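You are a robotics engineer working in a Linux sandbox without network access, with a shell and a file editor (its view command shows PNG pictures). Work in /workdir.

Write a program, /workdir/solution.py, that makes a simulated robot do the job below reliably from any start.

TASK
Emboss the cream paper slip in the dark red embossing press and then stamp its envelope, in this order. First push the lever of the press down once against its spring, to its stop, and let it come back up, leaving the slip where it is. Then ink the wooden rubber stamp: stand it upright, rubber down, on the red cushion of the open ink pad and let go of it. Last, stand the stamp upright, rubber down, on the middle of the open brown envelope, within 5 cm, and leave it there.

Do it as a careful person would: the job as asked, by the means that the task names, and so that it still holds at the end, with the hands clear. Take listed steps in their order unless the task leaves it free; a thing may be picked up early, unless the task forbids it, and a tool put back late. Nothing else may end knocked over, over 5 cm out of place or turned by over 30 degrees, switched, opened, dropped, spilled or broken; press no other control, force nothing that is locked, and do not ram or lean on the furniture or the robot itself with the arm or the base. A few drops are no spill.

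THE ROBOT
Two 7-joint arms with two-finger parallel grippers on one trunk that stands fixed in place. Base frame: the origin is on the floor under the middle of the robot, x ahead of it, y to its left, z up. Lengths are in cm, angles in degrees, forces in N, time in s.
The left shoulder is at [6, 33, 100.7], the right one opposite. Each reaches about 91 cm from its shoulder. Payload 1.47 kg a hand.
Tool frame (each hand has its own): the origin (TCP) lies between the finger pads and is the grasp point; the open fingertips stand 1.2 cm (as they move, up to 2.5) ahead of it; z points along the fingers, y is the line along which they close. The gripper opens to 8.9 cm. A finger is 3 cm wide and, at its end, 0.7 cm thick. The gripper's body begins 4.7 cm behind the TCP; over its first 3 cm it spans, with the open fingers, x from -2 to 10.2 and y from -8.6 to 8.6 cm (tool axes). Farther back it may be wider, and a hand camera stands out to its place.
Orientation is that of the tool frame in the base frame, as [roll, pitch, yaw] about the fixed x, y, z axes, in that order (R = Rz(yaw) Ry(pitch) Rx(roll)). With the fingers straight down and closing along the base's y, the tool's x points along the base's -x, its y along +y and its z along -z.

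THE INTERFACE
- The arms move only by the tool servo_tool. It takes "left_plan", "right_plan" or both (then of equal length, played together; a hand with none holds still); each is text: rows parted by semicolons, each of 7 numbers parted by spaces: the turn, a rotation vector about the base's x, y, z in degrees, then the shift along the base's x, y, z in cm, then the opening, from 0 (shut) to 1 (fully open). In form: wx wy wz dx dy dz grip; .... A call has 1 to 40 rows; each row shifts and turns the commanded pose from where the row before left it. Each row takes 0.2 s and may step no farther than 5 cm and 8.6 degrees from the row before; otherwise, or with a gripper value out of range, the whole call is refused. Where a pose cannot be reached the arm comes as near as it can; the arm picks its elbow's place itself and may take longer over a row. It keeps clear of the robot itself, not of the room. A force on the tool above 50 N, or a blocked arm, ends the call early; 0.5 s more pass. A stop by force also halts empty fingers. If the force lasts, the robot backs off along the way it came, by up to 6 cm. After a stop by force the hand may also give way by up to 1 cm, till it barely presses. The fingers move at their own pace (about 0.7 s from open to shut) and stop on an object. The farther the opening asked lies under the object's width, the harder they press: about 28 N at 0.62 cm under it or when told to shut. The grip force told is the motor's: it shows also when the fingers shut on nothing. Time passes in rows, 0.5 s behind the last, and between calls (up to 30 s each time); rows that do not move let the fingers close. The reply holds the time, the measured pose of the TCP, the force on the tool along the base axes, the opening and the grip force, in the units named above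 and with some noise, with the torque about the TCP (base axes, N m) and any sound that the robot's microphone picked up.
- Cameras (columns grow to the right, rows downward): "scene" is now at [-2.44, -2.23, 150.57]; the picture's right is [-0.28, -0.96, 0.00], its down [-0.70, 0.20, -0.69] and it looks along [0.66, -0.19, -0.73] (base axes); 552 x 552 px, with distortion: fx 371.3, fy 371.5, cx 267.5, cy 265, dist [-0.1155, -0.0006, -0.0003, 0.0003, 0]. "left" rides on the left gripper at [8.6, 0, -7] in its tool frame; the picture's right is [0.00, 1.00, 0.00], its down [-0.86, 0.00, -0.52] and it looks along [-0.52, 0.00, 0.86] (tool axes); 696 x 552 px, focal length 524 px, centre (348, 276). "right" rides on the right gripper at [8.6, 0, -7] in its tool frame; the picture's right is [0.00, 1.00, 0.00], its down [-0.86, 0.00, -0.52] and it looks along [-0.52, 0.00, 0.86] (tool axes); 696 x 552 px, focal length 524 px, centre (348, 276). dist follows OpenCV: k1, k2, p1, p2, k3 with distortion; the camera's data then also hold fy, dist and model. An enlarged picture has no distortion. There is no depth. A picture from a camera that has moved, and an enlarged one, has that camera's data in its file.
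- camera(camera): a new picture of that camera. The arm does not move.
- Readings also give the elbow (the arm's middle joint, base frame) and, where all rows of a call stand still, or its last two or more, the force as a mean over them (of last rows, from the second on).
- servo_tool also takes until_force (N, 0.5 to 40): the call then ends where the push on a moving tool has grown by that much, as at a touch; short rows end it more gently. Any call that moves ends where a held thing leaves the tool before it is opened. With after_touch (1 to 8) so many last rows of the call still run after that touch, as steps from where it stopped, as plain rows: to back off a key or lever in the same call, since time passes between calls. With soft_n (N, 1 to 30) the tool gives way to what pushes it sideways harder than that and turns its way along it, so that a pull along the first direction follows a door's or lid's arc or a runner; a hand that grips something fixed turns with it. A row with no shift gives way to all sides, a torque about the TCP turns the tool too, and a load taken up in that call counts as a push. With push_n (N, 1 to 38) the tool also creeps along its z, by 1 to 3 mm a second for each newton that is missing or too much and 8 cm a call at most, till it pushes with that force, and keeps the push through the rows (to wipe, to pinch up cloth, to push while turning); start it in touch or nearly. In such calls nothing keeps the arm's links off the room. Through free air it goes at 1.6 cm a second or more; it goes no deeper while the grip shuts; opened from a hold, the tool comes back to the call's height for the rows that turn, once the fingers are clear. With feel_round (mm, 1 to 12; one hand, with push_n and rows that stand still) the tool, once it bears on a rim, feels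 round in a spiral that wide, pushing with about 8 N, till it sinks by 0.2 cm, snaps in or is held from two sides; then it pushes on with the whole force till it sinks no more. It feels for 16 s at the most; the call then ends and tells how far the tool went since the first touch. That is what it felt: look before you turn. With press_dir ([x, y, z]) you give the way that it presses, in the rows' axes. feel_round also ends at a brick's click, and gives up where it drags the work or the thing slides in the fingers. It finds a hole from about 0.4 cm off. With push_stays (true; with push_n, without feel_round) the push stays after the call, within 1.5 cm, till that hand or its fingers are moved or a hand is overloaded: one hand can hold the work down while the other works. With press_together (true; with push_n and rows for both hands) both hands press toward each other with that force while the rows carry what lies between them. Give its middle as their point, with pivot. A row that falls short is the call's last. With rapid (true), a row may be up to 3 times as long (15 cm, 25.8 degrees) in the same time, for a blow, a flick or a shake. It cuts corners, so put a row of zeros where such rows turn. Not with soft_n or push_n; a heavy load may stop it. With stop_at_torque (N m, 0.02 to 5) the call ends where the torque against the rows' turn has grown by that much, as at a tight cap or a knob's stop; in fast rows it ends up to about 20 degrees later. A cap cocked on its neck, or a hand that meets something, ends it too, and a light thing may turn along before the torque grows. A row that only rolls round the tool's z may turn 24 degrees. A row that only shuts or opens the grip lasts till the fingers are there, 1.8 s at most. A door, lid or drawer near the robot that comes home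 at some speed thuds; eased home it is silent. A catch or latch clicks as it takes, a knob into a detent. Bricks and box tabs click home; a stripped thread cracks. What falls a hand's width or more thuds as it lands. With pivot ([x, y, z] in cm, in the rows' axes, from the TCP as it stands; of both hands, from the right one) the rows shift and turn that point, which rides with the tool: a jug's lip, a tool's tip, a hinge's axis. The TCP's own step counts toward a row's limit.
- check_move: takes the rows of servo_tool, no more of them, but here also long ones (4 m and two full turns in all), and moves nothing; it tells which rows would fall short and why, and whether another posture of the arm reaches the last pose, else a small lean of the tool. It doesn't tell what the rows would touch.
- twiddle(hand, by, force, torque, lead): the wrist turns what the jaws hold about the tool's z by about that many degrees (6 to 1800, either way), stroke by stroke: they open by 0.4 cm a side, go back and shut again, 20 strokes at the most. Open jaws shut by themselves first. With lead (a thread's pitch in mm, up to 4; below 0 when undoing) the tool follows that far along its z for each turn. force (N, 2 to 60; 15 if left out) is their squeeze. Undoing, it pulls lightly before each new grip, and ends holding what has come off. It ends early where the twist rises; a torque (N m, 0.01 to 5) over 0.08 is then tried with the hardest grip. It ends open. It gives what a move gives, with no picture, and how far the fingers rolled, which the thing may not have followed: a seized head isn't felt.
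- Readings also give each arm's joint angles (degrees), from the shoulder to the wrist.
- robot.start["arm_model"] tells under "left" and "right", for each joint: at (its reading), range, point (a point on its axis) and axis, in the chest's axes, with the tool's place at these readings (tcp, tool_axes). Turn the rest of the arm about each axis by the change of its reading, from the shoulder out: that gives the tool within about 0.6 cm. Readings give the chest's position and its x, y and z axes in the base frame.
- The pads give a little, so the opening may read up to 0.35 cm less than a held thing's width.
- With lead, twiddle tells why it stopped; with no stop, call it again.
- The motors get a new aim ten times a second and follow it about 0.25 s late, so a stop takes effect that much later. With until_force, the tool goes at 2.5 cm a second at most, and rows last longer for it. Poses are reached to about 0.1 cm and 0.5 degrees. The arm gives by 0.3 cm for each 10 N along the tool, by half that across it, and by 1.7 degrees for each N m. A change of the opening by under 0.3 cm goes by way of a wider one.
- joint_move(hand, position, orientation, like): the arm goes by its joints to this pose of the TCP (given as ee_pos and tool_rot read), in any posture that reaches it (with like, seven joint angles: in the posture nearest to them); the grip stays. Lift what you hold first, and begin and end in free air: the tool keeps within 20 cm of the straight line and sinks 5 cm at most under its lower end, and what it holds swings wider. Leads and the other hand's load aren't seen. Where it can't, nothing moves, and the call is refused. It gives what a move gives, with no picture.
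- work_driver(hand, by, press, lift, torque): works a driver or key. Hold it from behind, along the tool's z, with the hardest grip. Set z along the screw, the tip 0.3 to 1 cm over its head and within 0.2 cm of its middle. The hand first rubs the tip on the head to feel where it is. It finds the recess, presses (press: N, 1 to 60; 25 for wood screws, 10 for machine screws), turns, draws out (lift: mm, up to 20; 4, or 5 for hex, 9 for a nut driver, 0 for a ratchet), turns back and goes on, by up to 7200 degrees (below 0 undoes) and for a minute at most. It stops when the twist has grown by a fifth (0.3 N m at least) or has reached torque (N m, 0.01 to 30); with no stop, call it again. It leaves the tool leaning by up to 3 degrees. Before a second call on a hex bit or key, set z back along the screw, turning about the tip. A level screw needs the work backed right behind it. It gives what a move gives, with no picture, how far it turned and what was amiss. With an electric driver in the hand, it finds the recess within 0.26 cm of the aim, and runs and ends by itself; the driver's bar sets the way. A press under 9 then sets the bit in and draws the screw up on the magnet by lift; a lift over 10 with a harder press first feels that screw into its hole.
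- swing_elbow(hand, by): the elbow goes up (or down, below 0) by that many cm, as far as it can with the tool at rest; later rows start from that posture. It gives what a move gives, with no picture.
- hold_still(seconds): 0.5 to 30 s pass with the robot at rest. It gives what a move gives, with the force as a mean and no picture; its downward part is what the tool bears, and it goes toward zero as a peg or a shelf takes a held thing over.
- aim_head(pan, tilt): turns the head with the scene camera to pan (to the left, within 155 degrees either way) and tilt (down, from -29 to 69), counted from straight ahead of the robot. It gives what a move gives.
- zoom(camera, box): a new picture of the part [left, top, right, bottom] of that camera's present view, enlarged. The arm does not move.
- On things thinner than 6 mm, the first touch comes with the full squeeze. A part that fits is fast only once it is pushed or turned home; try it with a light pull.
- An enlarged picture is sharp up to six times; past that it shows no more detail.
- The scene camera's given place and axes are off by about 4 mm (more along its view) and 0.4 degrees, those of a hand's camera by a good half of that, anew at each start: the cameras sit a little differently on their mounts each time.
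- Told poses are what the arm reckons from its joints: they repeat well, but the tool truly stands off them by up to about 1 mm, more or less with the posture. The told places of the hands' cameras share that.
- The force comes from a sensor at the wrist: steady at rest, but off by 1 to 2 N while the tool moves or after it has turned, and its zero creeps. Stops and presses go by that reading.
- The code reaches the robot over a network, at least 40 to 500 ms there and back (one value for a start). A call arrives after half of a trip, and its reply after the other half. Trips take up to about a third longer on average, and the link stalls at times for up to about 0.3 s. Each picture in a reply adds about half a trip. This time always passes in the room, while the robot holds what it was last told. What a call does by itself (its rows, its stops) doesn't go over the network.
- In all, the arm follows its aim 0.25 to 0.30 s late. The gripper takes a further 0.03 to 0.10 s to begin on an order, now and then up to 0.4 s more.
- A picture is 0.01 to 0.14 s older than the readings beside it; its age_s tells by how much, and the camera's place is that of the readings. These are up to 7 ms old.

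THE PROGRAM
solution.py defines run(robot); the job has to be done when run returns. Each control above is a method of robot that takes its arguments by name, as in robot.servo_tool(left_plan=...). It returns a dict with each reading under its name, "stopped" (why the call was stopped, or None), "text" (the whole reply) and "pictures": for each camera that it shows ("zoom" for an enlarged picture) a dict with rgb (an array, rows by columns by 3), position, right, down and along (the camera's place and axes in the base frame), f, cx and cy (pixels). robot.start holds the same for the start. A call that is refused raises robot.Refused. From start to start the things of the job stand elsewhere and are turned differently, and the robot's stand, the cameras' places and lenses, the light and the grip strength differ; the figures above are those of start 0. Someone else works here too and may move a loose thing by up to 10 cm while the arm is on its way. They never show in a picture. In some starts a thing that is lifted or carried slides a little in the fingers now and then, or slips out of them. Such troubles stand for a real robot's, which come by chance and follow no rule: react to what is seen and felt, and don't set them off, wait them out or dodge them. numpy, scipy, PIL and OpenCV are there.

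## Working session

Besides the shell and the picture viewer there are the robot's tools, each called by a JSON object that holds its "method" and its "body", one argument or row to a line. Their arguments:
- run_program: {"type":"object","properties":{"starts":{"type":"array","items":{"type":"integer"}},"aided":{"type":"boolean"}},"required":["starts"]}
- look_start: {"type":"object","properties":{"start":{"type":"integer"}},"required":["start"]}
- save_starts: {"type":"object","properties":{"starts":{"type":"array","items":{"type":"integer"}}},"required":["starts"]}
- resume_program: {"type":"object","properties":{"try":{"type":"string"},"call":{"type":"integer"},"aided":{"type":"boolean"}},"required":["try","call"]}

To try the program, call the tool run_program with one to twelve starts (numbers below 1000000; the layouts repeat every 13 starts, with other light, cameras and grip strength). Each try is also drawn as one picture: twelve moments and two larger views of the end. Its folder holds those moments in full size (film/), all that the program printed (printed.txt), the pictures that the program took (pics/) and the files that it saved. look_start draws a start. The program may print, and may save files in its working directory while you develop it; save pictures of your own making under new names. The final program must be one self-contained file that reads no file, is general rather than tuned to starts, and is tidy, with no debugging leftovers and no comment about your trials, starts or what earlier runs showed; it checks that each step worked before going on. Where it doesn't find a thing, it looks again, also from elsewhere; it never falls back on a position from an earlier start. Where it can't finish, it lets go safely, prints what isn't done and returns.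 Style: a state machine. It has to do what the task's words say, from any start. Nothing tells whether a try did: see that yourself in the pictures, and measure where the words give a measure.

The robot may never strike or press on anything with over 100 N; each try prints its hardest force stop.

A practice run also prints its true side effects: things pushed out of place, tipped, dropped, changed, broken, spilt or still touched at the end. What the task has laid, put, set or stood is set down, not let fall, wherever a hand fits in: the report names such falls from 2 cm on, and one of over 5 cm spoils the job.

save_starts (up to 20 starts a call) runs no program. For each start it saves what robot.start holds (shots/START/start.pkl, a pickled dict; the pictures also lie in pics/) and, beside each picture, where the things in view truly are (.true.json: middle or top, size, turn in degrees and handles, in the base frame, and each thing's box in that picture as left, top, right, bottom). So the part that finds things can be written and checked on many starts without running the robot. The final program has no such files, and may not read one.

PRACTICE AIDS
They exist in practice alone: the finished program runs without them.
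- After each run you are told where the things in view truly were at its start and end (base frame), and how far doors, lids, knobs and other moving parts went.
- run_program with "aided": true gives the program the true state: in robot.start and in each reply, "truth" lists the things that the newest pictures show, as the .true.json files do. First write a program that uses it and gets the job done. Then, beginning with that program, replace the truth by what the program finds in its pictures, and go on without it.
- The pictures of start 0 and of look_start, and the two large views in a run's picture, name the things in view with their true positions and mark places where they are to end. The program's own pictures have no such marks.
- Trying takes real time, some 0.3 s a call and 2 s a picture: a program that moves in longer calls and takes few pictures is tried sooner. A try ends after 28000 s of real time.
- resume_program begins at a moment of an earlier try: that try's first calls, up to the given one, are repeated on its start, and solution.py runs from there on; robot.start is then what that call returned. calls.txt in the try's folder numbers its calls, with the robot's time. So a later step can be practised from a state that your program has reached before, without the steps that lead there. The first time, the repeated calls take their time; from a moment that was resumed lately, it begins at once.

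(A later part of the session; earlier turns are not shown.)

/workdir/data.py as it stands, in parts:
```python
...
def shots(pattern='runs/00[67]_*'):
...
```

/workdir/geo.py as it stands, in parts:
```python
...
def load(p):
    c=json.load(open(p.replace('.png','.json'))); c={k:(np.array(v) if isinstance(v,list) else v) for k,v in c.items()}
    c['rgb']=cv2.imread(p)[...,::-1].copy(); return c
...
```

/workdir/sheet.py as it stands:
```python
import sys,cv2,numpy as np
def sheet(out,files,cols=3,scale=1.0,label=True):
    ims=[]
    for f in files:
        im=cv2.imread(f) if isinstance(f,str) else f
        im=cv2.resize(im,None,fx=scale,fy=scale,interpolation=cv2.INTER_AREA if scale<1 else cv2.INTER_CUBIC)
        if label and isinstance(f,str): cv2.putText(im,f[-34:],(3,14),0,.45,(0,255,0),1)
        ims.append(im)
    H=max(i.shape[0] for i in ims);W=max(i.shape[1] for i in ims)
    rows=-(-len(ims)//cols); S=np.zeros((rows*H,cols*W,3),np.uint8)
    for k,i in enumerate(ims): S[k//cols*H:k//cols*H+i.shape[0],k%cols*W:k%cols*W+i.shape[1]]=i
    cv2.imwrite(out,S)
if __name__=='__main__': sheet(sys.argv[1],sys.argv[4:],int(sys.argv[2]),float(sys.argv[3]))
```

View /workdir/v/a.png

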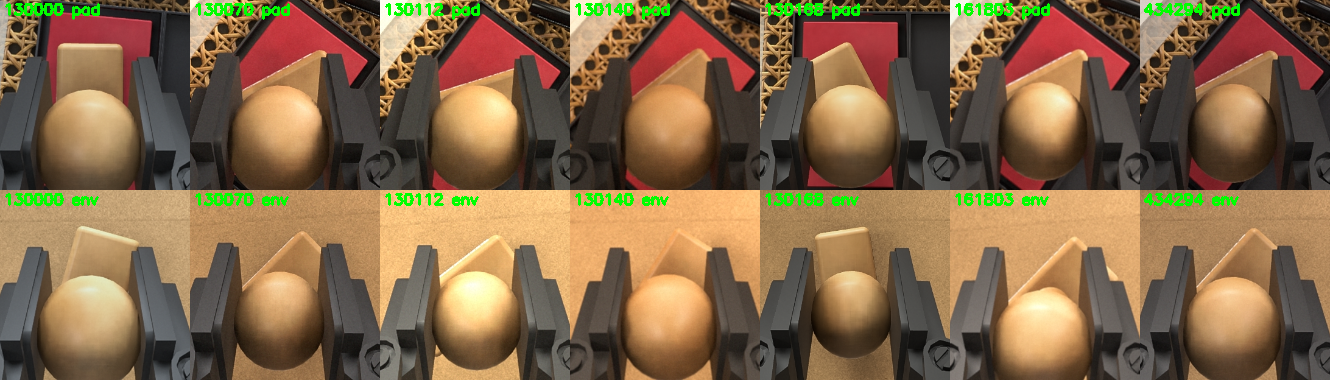

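{"method": "run_program", "body": {
  "starts": [4,6],
  "aided": true
}}

```text
start 4: the program ran to its end; ended at 298 s after 157 calls; force stops 0; side effects: none; picture: runs/014_start4/film.png
truly, at the start (base frame, cm): embosser lever middle [64.9, -10.0, 84.6], turned to -24.0 degrees (shut -24.0, open 1.0); rubber stamp middle [70.6, -30.8, 78.9], turned 52.0 degrees; ink pad middle [84.0, -4.0, 75.6], turned -180.0 degrees; open kraft envelope middle [83.9, -34.0, 75.0], turned 180.0 degrees; right tape on the yellow painting middle [55.4, -44.5, 75.0], turned -90.0 degrees; right tape on the garden painting middle [55.3, -29.6, 75.0], turned -90.0 degrees; top tape on the garden painting middle [59.1, -37.8, 75.1], turned 179.0 degrees; yellow painting middle [60.8, -44.2, 75.0], turned 180.0 degrees; garden painting middle [60.7, -29.7, 75.0], turned 180.0 degrees; top tape on the yellow painting middle [60.7, -48.9, 75.1], turned -179.0 degrees; size six round brush middle [62.3, -49.5, 75.4], turned -177.0 degrees; bottom tape on the garden painting middle [61.7, -21.5, 75.1], turned 178.0 degrees; left tape on the garden painting middle [66.2, -30.3, 75.0], turned -90.0 degrees; left tape on the yellow painting middle [66.2, -44.5, 75.0], turned -90.0 degrees; lentil doughnut middle [64.0, 6.4, 76.7]; chutney cup middle [66.9, 11.4, 77.1], turned 180.0 degrees
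truly, at the end (base frame, cm): embosser lever middle [64.9, -10.0, 84.6], turned to -24.0 degrees (shut -24.0, open 1.0); rubber stamp middle [81.7, -33.7, 79.0], turned -9.0 degrees; ink pad middle [83.9, -4.0, 75.6], turned -180.0 degrees; open kraft envelope middle [83.9, -34.0, 75.0], turned 180.0 degrees; cream paper scrap middle [64.2, -10.0, 76.2], turned -180.0 degrees; card embosser middle [65.0, -10.0, 77.5], turned -90.0 degrees; magenta pencil middle [74.0, 6.7, 78.0], turned 7.0 degrees; size seven round brush middle [68.3, 1.3, 75.3], turned 8.0 degrees; striped paper straw middle [90.5, -25.5, 85.2], turned -180.0 degrees; size double zero fine brush middle [66.8, 2.0, 75.2], turned -173.0 degrees; lentil doughnut middle [69.1, 6.6, 76.6]; lentil doughnut middle [64.0, 6.4, 76.7]; bottom tape on the garden painting middle [61.7, -21.5, 75.1], turned 178.0 degrees; ink pad lid middle [83.9, -11.2, 75.3], turned to 180.0 degrees (shut 0.0, open 180.0); flared glass middle [90.3, -24.0, 82.4], turned 180.0 degrees; steel bowl middle [66.5, 8.3, 76.6], turned 180.0 degrees
truly, parts that move: embosser lever turns from -24 (shut) to 1 (open) degrees: -24 at the start, -24 to -0.2 on the way, -24 at the end; ink pad lid turns from 0 (shut) to 180 (open) degrees: 180 at the start, 180 to 180 on the way, 180 at the end
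  FAULT [('early', 'push_lever'), ('dest', 'i', (-6, -5)), ('early', 'set_down'), ('dest', 'e', (-5, -4))]
The slip is embossed and the lever is back up.
  plan swing 40 -20 lean 34 gaps 9.4 2.5 4.6 err [-0.1  0.1  0.1] glass [-1.5  0.2]
CARRY: the ink cushion is not where it was
  plan swing 35 -20 lean 34 gaps 7.9 2.6 4.6 err [-0.   0.1  0.1] glass [-1.5  0.2]
  dropped -> [83.9, -3.9, 81.9] 3 3.02
The stamp stands on the ink cushion.
  plan swing 0 0 lean 36 gaps 3.9 3.8 4.0 err [-0.   0.2  0.2] glass [-1.5  0.2]
CARRY: the envelope is not where it was
  plan swing 0 0 lean 36 gaps 3.7 3.9 4.0 err [-0.   0.1  0.1] glass [-1.5  0.2]
The stamp stands on the envelope.

start 6: the program ran to its end; ended at 267 s after 199 calls; force stops 0; side effects: none; picture: runs/014_start6/film.png
truly, at the start (base frame, cm): embosser lever middle [64.9, -10.0, 84.6], turned to -24.0 degrees (shut -24.0, open 1.0); rubber stamp middle [81.2, -18.6, 78.9], turned -100.0 degrees; ink pad middle [84.0, -4.0, 75.6], turned 180.0 degrees; open kraft envelope middle [83.8, -34.0, 75.0], turned 180.0 degrees; right tape on the garden painting middle [55.2, -29.6, 75.0], turned -91.0 degrees; right tape on the yellow painting middle [55.4, -44.6, 75.0], turned -90.0 degrees; garden painting middle [60.7, -29.7, 75.0], turned 180.0 degrees; top tape on the garden painting middle [59.0, -37.8, 75.1], turned 179.0 degrees; bottom tape on the garden painting middle [61.7, -21.5, 75.1], turned 178.0 degrees
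truly, at the end (base frame, cm): embosser lever middle [64.9, -10.0, 84.6], turned to -24.0 degrees (shut -24.0, open 1.0); rubber stamp middle [81.5, -34.0, 79.0], turned 174.0 degrees; ink pad middle [84.1, -4.0, 75.6], turned -180.0 degrees; open kraft envelope middle [83.9, -34.0, 75.0], turned 180.0 degrees; cream paper scrap middle [64.2, -10.0, 76.2], turned 180.0 degrees; card embosser middle [65.0, -10.0, 77.5], turned -90.0 degrees; magenta pencil middle [74.0, 6.7, 78.0], turned 7.0 degrees; size seven round brush middle [68.3, 1.3, 75.3], turned 8.0 degrees; striped paper straw middle [90.5, -25.5, 85.2], turned -180.0 degrees; size double zero fine brush middle [66.8, 2.0, 75.2], turned -173.0 degrees; lentil doughnut middle [69.1, 6.6, 76.6]; lentil doughnut middle [64.0, 6.4, 76.7]; bottom tape on the garden painting middle [61.7, -21.5, 75.1], turned 178.0 degrees; ink pad lid middle [84.1, -11.3, 75.3], turned to 180.0 degrees (shut 0.0, open 180.0); flared glass middle [90.3, -24.1, 82.4], turned 180.0 degrees; steel bowl middle [66.5, 8.3, 76.6], turned 180.0 degrees
truly, parts that move: embosser lever turns from -24 (shut) to 1 (open) degrees: -24 at the start, -24 to -0.2 on the way, -24 at the end; ink pad lid turns from 0 (shut) to 180 (open) degrees: 180 at the start, 180 to 180 on the way, 180 at the end
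  FAULT [('early', 'push_lever'), ('stamp', 'i', (-3, 2)), ('dest', 'i', (-4, 3)), ('early', 'set_down'), ('dest', 'e', (-4, -6))]
The slip is embossed and the lever is back up.
  plan swing 30 -20 lean 36 gaps 2.6 3.8 3.9 err [-0.2 -0.1  0.2] glass [0.6 0. ]
GRASP: the stamp is not where it was
  plan swing 30 -20 lean 38 gaps 2.7 3.8 3.3 err [-0.2 -0.1  0.2] glass [0.6 0. ]
CARRY: the ink cushion is not where it was
  plan swing 25 -15 lean 36 gaps 2.6 3.9 3.7 err [-0.2 -0.1  0.3] glass [0.6 0. ]
  dropped -> [83.8, -3.8, 81.7] 9 3.03
  plan swing 20 -15 lean 36 gaps 5.4 5.8 3.7 err [-0.3 -0.1  0.4] glass [0.6 0. ]
The stamp stands on the ink cushion.
  plan swing 0 0 lean 36 gaps 3.7 3.1 4.9 err [-0.1 -0.   0.2] glass [0.6 0. ]
CARRY: the envelope is not where it was
  plan swing 0 0 lean 36 gaps 3.8 3.1 5.0 err [-0.1 -0.1  0.2] glass [0.6 0. ]
The stamp stands on the envelope.
```

```bash
cd /workdir && for s in 4 6; do grep -h "^push_lever\|^set_down\|^recover" runs/014_start$s/log.txt | cut -c1-112; echo; done; cp main.py solution.py; python3 - <<'E'
import ast,re
s=open('/workdir/solution.py').read(); t=ast.parse(s)
names=[]
for n in ast.walk(t):
    if isinstance(n,(ast.FunctionDef,ast.ClassDef)): names.append(n.name)
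    if isinstance(n,(ast.Import,ast.ImportFrom)): names+=[a.asname or a.name for a in n.names]
for n in t.body:
    if isinstance(n,ast.Assign): names+=[x.id for x in ast.walk(n.targets[0]) if isinstance(x,ast.Name)]
print('unused',[n for n in names if len(re.findall(r'\b'+n+r'\b',s))<2])
print(re.findall(r'truth|open\(|pickle|imwrite|imread|TODO|debug',s), max(map(len,s.splitlines())))
E
```

```text
push_lever 30.1 [60.27, -9.94, 93.83] [5.7, 0.3, 8.8] 0.0 [70.6, -30.8, 81.1] 52.0 0 lev -24.0 [14 25 11 90 -5 6
push_lever 34.2 [58.69, -9.9, 88.79] [0.4, -0.3, 0.2] 0.0 [70.6, -30.8, 81.1] 52.0 0 lev -12.9 [14 25 11 98 -5 5
push_lever 36.1 [58.71, -9.97, 87.94] [-0.2, 0.1, 1.1] 0.0 [70.6, -30.8, 81.1] 52.0 0 lev -10.3 [14 25 11 99 -5 
push_lever 39.4 [57.31, -10.0, 84.88] [0.3, 0.2, 1.1] 0.0 [70.6, -30.8, 81.1] 52.0 0 lev -0.4 [ 15  25  10 104  
push_lever 41.2 [57.31, -9.99, 84.83] [-7.1, -3.6, 15.6] 0.0 [70.6, -30.8, 81.1] 52.0 0 lev -0.2 [ 15  26  10 10
push_lever 46.3 [60.23, -9.9, 93.71] [0.2, 0.2, 0.1] 0.0 [70.6, -30.8, 81.1] 52.0 0 lev -24.0 [15 25 10 89 -5 66
push_lever 47.8 [60.2, -9.88, 97.69] [0.5, -0.2, -0.1] 0.0 [70.6, -30.8, 81.1] 52.0 0 lev -24.0 [15 24 10 85 -4 
recover 100.2 [70.57, -30.93, 84.08] [-0.1, 0.1, -0.4] 3.02 [70.6, -30.9, 83.8] 53.0 13 lev -24.0 [  3  31  -6 1
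recover 103.5 [70.61, -30.9, 81.93] [0.1, 0.2, -0.4] 3.02 [70.7, -30.8, 81.6] 52.0 14 lev -24.0 [  2  33  -4 104
recover 105.1 [70.6, -30.94, 81.92] [0.4, 0.2, 0.3] 3.02 [70.6, -30.9, 81.6] 52.0 14 lev -24.0 [  2  33  -4 104 
recover 106.8 [70.6, -30.93, 81.92] [-0.1, -0.1, 0.1] 6.08 [72.2, -31.0, 81.1] 51.0 1 lev -24.0 [  2  33  -4 104
recover 108.6 [68.59, -32.67, 86.73] [-0.1, -0.2, 0.0] 6.08 [72.2, -31.0, 81.1] 51.0 1 lev -24.0 [  2  25  -7 10
recover 110.5 [64.23, -36.6, 98.03] [-0.1, 0.1, -0.1] 6.08 [72.2, -31.0, 81.1] 51.0 1 lev -24.0 [  0   9 -12 112
set_down 155.5 [83.98, -3.86, 83.58] [-0.3, 0.3, -0.3] 3.02 [83.8, -3.8, 84.0] 14.0 3 lev -24.0 [ 36  73 -34  42
set_down 158.7 [83.98, -3.79, 81.89] [0.1, 0.0, 0.3] 3.02 [83.8, -3.8, 82.4] 14.0 2 lev -24.0 [ 35  75 -33  41  
set_down 160.5 [83.98, -3.79, 81.89] [0.1, 0.3, -0.2] 6.08 [84.0, -3.9, 82.2] 14.0 0 lev -24.0 [ 35  75 -33  41 
set_down 162.6 [81.47, -3.88, 86.8] [0.3, 0.4, -0.3] 6.08 [84.0, -3.9, 82.2] 14.0 0 lev -24.0 [ 42  63 -34  58  
set_down 164.6 [75.65, -3.99, 98.13] [0.0, 0.3, -0.3] 6.08 [84.0, -3.9, 82.2] 14.0 0 lev -24.0 [ 52  43 -40  75 
recover 217.5 [83.97, -3.8, 84.1] [0.2, 0.1, -0.2] 3.02 [83.8, -3.9, 84.4] 12.0 8 lev -24.0 [22 64 -3 54  5 26 -
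recover 220.7 [83.97, -3.78, 82.11] [0.4, 0.3, 1.0] 3.02 [83.8, -3.9, 82.4] 13.0 8 lev -24.0 [22 66 -3 53  5 25 
recover 222.4 [83.99, -3.77, 82.09] [0.3, -0.2, 0.7] 3.02 [83.8, -3.9, 82.4] 13.0 8 lev -24.0 [22 66 -3 53  5 24
recover 224.1 [83.9, -3.81, 82.05] [-0.1, -0.4, -0.1] 6.08 [83.6, -3.1, 82.2] 13.0 0 lev -24.0 [22 66 -3 54  5 2
recover 226.1 [81.43, -4.71, 86.86] [0.0, -0.2, -0.2] 6.08 [83.6, -3.1, 82.2] 13.0 0 lev -24.0 [22 54 -3 68  5 2
recover 228.2 [75.6, -6.88, 97.91] [0.3, -0.2, 0.4] 6.08 [83.6, -3.1, 82.2] 13.0 0 lev -24.0 [23 32 -3 87  4 25 
set_down 277.1 [81.66, -33.71, 80.97] [0.0, -0.4, 0.5] 3.1 [81.8, -33.7, 81.2] -9.0 0 lev -24.0 [ 3 50 -4 87 10 
set_down 278.8 [81.56, -33.68, 80.96] [-0.2, -0.2, 0.0] 6.05 [81.7, -33.7, 81.2] -9.0 0 lev -24.0 [ 3 49 -4 87 1
set_down 280.6 [78.9, -33.66, 85.6] [-0.3, -0.1, -0.1] 6.05 [81.7, -33.7, 81.2] -9.0 0 lev -24.0 [ 4 40 -4 96 10
set_down 282.8 [72.68, -33.52, 96.82] [-0.2, 0.3, 0.2] 6.05 [81.7, -33.7, 81.2] -9.0 0 lev -24.0 [  7  18  -8 10

push_lever 20.1 [60.09, -10.11, 94.01] [1.1, -0.3, -1.6] 0.0 [81.2, -18.6, 81.1] -100.0 0 lev -24.0 [16 24  9 90
push_lever 24.0 [58.15, -10.1, 88.05] [0.3, -0.2, 0.9] 0.0 [81.2, -18.6, 81.1] -100.0 0 lev -10.1 [ 16  24   9 1
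push_lever 25.4 [58.18, -10.1, 87.16] [-0.6, 0.0, 1.3] 0.0 [81.2, -18.6, 81.1] -100.0 0 lev -7.5 [ 16  25   9 10
push_lever 27.6 [57.17, -10.15, 84.92] [0.1, -0.2, 1.2] 0.0 [81.2, -18.6, 81.1] -100.0 0 lev -0.4 [ 16  25   9 1
push_lever 29.0 [57.2, -10.13, 84.87] [-6.1, -3.4, 15.6] 0.0 [81.2, -18.6, 81.1] -100.0 0 lev -0.2 [ 16  25   9 
push_lever 33.8 [60.17, -10.18, 93.92] [-0.1, -0.2, -0.3] 0.0 [81.2, -18.6, 81.1] -100.0 0 lev -24.0 [16 24  9 9
push_lever 34.8 [60.2, -10.18, 97.93] [0.0, -0.2, -0.4] 0.0 [81.2, -18.6, 81.1] -100.0 0 lev -24.0 [16 23  9 85 
recover 91.6 [81.19, -18.76, 84.32] [0.1, -0.1, -0.6] 3.09 [81.0, -18.9, 84.5] -99.0 6 lev -24.0 [  6  49   2  7
recover 95.3 [81.23, -18.8, 81.11] [-0.1, -0.2, 0.3] 3.09 [81.1, -18.9, 81.3] -99.0 6 lev -24.0 [  5  53   4  76
recover 96.5 [81.23, -18.8, 81.11] [-0.1, -0.2, 0.1] 6.0 [81.7, -19.2, 81.1] -99.0 0 lev -24.0 [  5  53   4  76 
recover 97.9 [79.07, -20.59, 85.71] [0.0, 0.1, 0.0] 6.0 [81.7, -19.2, 81.1] -99.0 0 lev -24.0 [  4  43   4  85  
recover 99.4 [74.12, -24.74, 96.73] [0.0, -0.1, 0.7] 6.0 [81.7, -19.2, 81.1] -99.0 0 lev -24.0 [  1  24   2  96 
set_down 129.7 [83.84, -4.16, 83.83] [0.0, 0.0, -0.5] 3.03 [83.8, -4.2, 83.9] -130.0 9 lev -24.0 [ 33  67 -22  5
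set_down 131.7 [83.85, -4.17, 82.63] [0.0, 0.2, 0.4] 3.03 [83.8, -4.2, 82.6] -130.0 9 lev -24.0 [ 32  68 -22  51
set_down 132.9 [83.85, -4.17, 82.62] [0.0, 0.1, -0.1] 6.09 [83.7, -3.2, 82.2] -129.0 0 lev -24.0 [ 32  68 -22  5
set_down 134.4 [81.17, -4.39, 87.37] [0.0, 0.0, 0.0] 6.09 [83.7, -3.2, 82.2] -129.0 0 lev -24.0 [ 37  56 -23  66
set_down 135.9 [75.04, -4.93, 98.55] [0.0, 0.1, 0.4] 6.09 [83.7, -3.2, 82.2] -129.0 0 lev -24.0 [ 45  36 -28  83
set_down 168.2 [83.92, -4.08, 82.31] [-0.2, 0.1, 0.7] 3.09 [84.0, -4.1, 82.3] -165.0 1 lev -24.0 [ 33  69 -23  5
set_down 169.2 [83.9, -4.21, 82.26] [0.0, 0.0, 0.1] 6.03 [83.9, -4.0, 82.2] -165.0 0 lev -24.0 [ 33  69 -23  51 
set_down 170.6 [81.24, -4.49, 87.0] [0.1, 0.1, -0.2] 6.03 [83.9, -4.0, 82.2] -165.0 0 lev -24.0 [ 37  57 -24  66
set_down 172.2 [75.1, -5.04, 98.21] [0.0, -0.2, 0.2] 6.03 [83.9, -4.0, 82.2] -165.0 0 lev -24.0 [ 47  36 -30  84
recover 208.9 [84.06, -4.06, 84.23] [-0.2, -0.2, -0.5] 3.09 [84.1, -4.0, 84.5] -165.0 0 lev -24.0 [22 64 -3 53  
recover 211.9 [84.1, -4.05, 82.03] [0.1, -0.1, 0.5] 3.09 [84.1, -4.0, 82.3] -165.0 0 lev -24.0 [22 67 -3 52  4 2
recover 213.1 [84.01, -4.08, 82.02] [0.1, 0.1, 0.8] 3.09 [84.1, -4.0, 82.3] -165.0 0 lev -24.0 [22 66 -3 53  4 2
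recover 214.1 [84.0, -4.08, 82.01] [0.0, 0.0, 0.0] 6.03 [84.0, -4.0, 82.2] -165.0 0 lev -24.0 [22 66 -3 53  4 25
recover 215.5 [81.52, -4.99, 86.63] [-0.1, -0.1, -0.4] 6.03 [84.0, -4.0, 82.2] -165.0 0 lev -24.0 [22 54 -3 68  
recover 217.0 [75.74, -7.11, 97.91] [0.3, 0.1, 0.2] 6.03 [84.0, -4.0, 82.2] -165.0 0 lev -24.0 [23 32 -3 86  3 2
set_down 253.6 [81.42, -33.99, 80.92] [-0.3, 0.1, 0.6] 3.09 [81.5, -34.0, 81.2] 174.0 0 lev -24.0 [ 3 49 -4 87 1
set_down 254.8 [81.42, -34.0, 80.91] [0.0, 0.2, 0.1] 6.0 [81.5, -34.0, 81.2] 174.0 0 lev -24.0 [ 3 49 -4 87 10  
set_down 256.1 [78.66, -33.93, 85.6] [-0.1, 0.2, -0.2] 6.0 [81.5, -34.0, 81.2] 174.0 0 lev -24.0 [ 4 39 -4 96 10
set_down 257.5 [72.45, -33.86, 96.53] [-0.1, -0.1, -0.8] 6.0 [81.5, -34.0, 81.2] 174.0 0 lev -24.0 [  7  18  -8 

unused []
[] 119
```

```bash
cd /workdir && python3 - <<'E'
import glob,re,pickle,numpy as np
T=[]
for f in sorted(glob.glob('runs/0*/shots.pkl')):
    for s in pickle.load(open(f,'rb')):
        try:
            if s[0]=='carry' and s[2]:
                t=s[2]['rubber stamp']; T.append((t['tilt'],round(t['handles'][0][2]-s[3][2],1)))
        except Exception as e: pass
print(len(T),sorted(T,reverse=True))
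E
python3 - <<'E'
import glob,os,cv2,numpy as np,sys
sys.path.insert(0,'/workdir'); os.chdir('/workdir')
from sheet import sheet
ims=[]
for d in sorted(glob.glob('runs/01[23]_*')):
    F=sorted(glob.glob(d+'/pics/*_right.png'),key=lambda f:int(os.path.basename(f).split('_')[0]))
    for k in (-11,-4):
        im=cv2.imread(F[k])[240:552,192:504]; im=cv2.resize(im,(140,140),interpolation=cv2.INTER_AREA); cv2.putText(im,d.split('start')[1],(3,14),0,.45,(0,255,0),1); ims.append(im)
sheet('v/a.png',ims,10,1)
E
```

```text
52 [(13, 0.3), (12, -0.3), (9, -0.0), (5, -0.0), (5, -0.8), (4, 0.2), (3, 0.5), (3, 0.2), (3, -0.1), (2, 0.2), (2, 0.2), (2, 0.2), (2, -0.0), (1, 0.2), (1, 0.2), (1, 0.1), (1, 0.1), (1, -0.0), (1, -0.1), (1, -0.1), (1, -1.2), (0, 0.6), (0, 0.3), (0, 0.3), (0, 0.3), (0, 0.2), (0, 0.2), (0, 0.2), (0, 0.2), (0, 0.2), (0, 0.1), (0, 0.1), (0, 0.1), (0, 0.1), (0, 0.1), (0, 0.1), (0, 0.1), (0, 0.0), (0, -0.0), (0, 0.0), (0, -0.0), (0, 0.0), (0, 0.0), (0, -0.0), (0, -0.0), (0, 0.0), (0, -0.1), (0, -0.1), (0, -0.1), (0, -0.1), (0, -0.1), (0, -0.2)]
```

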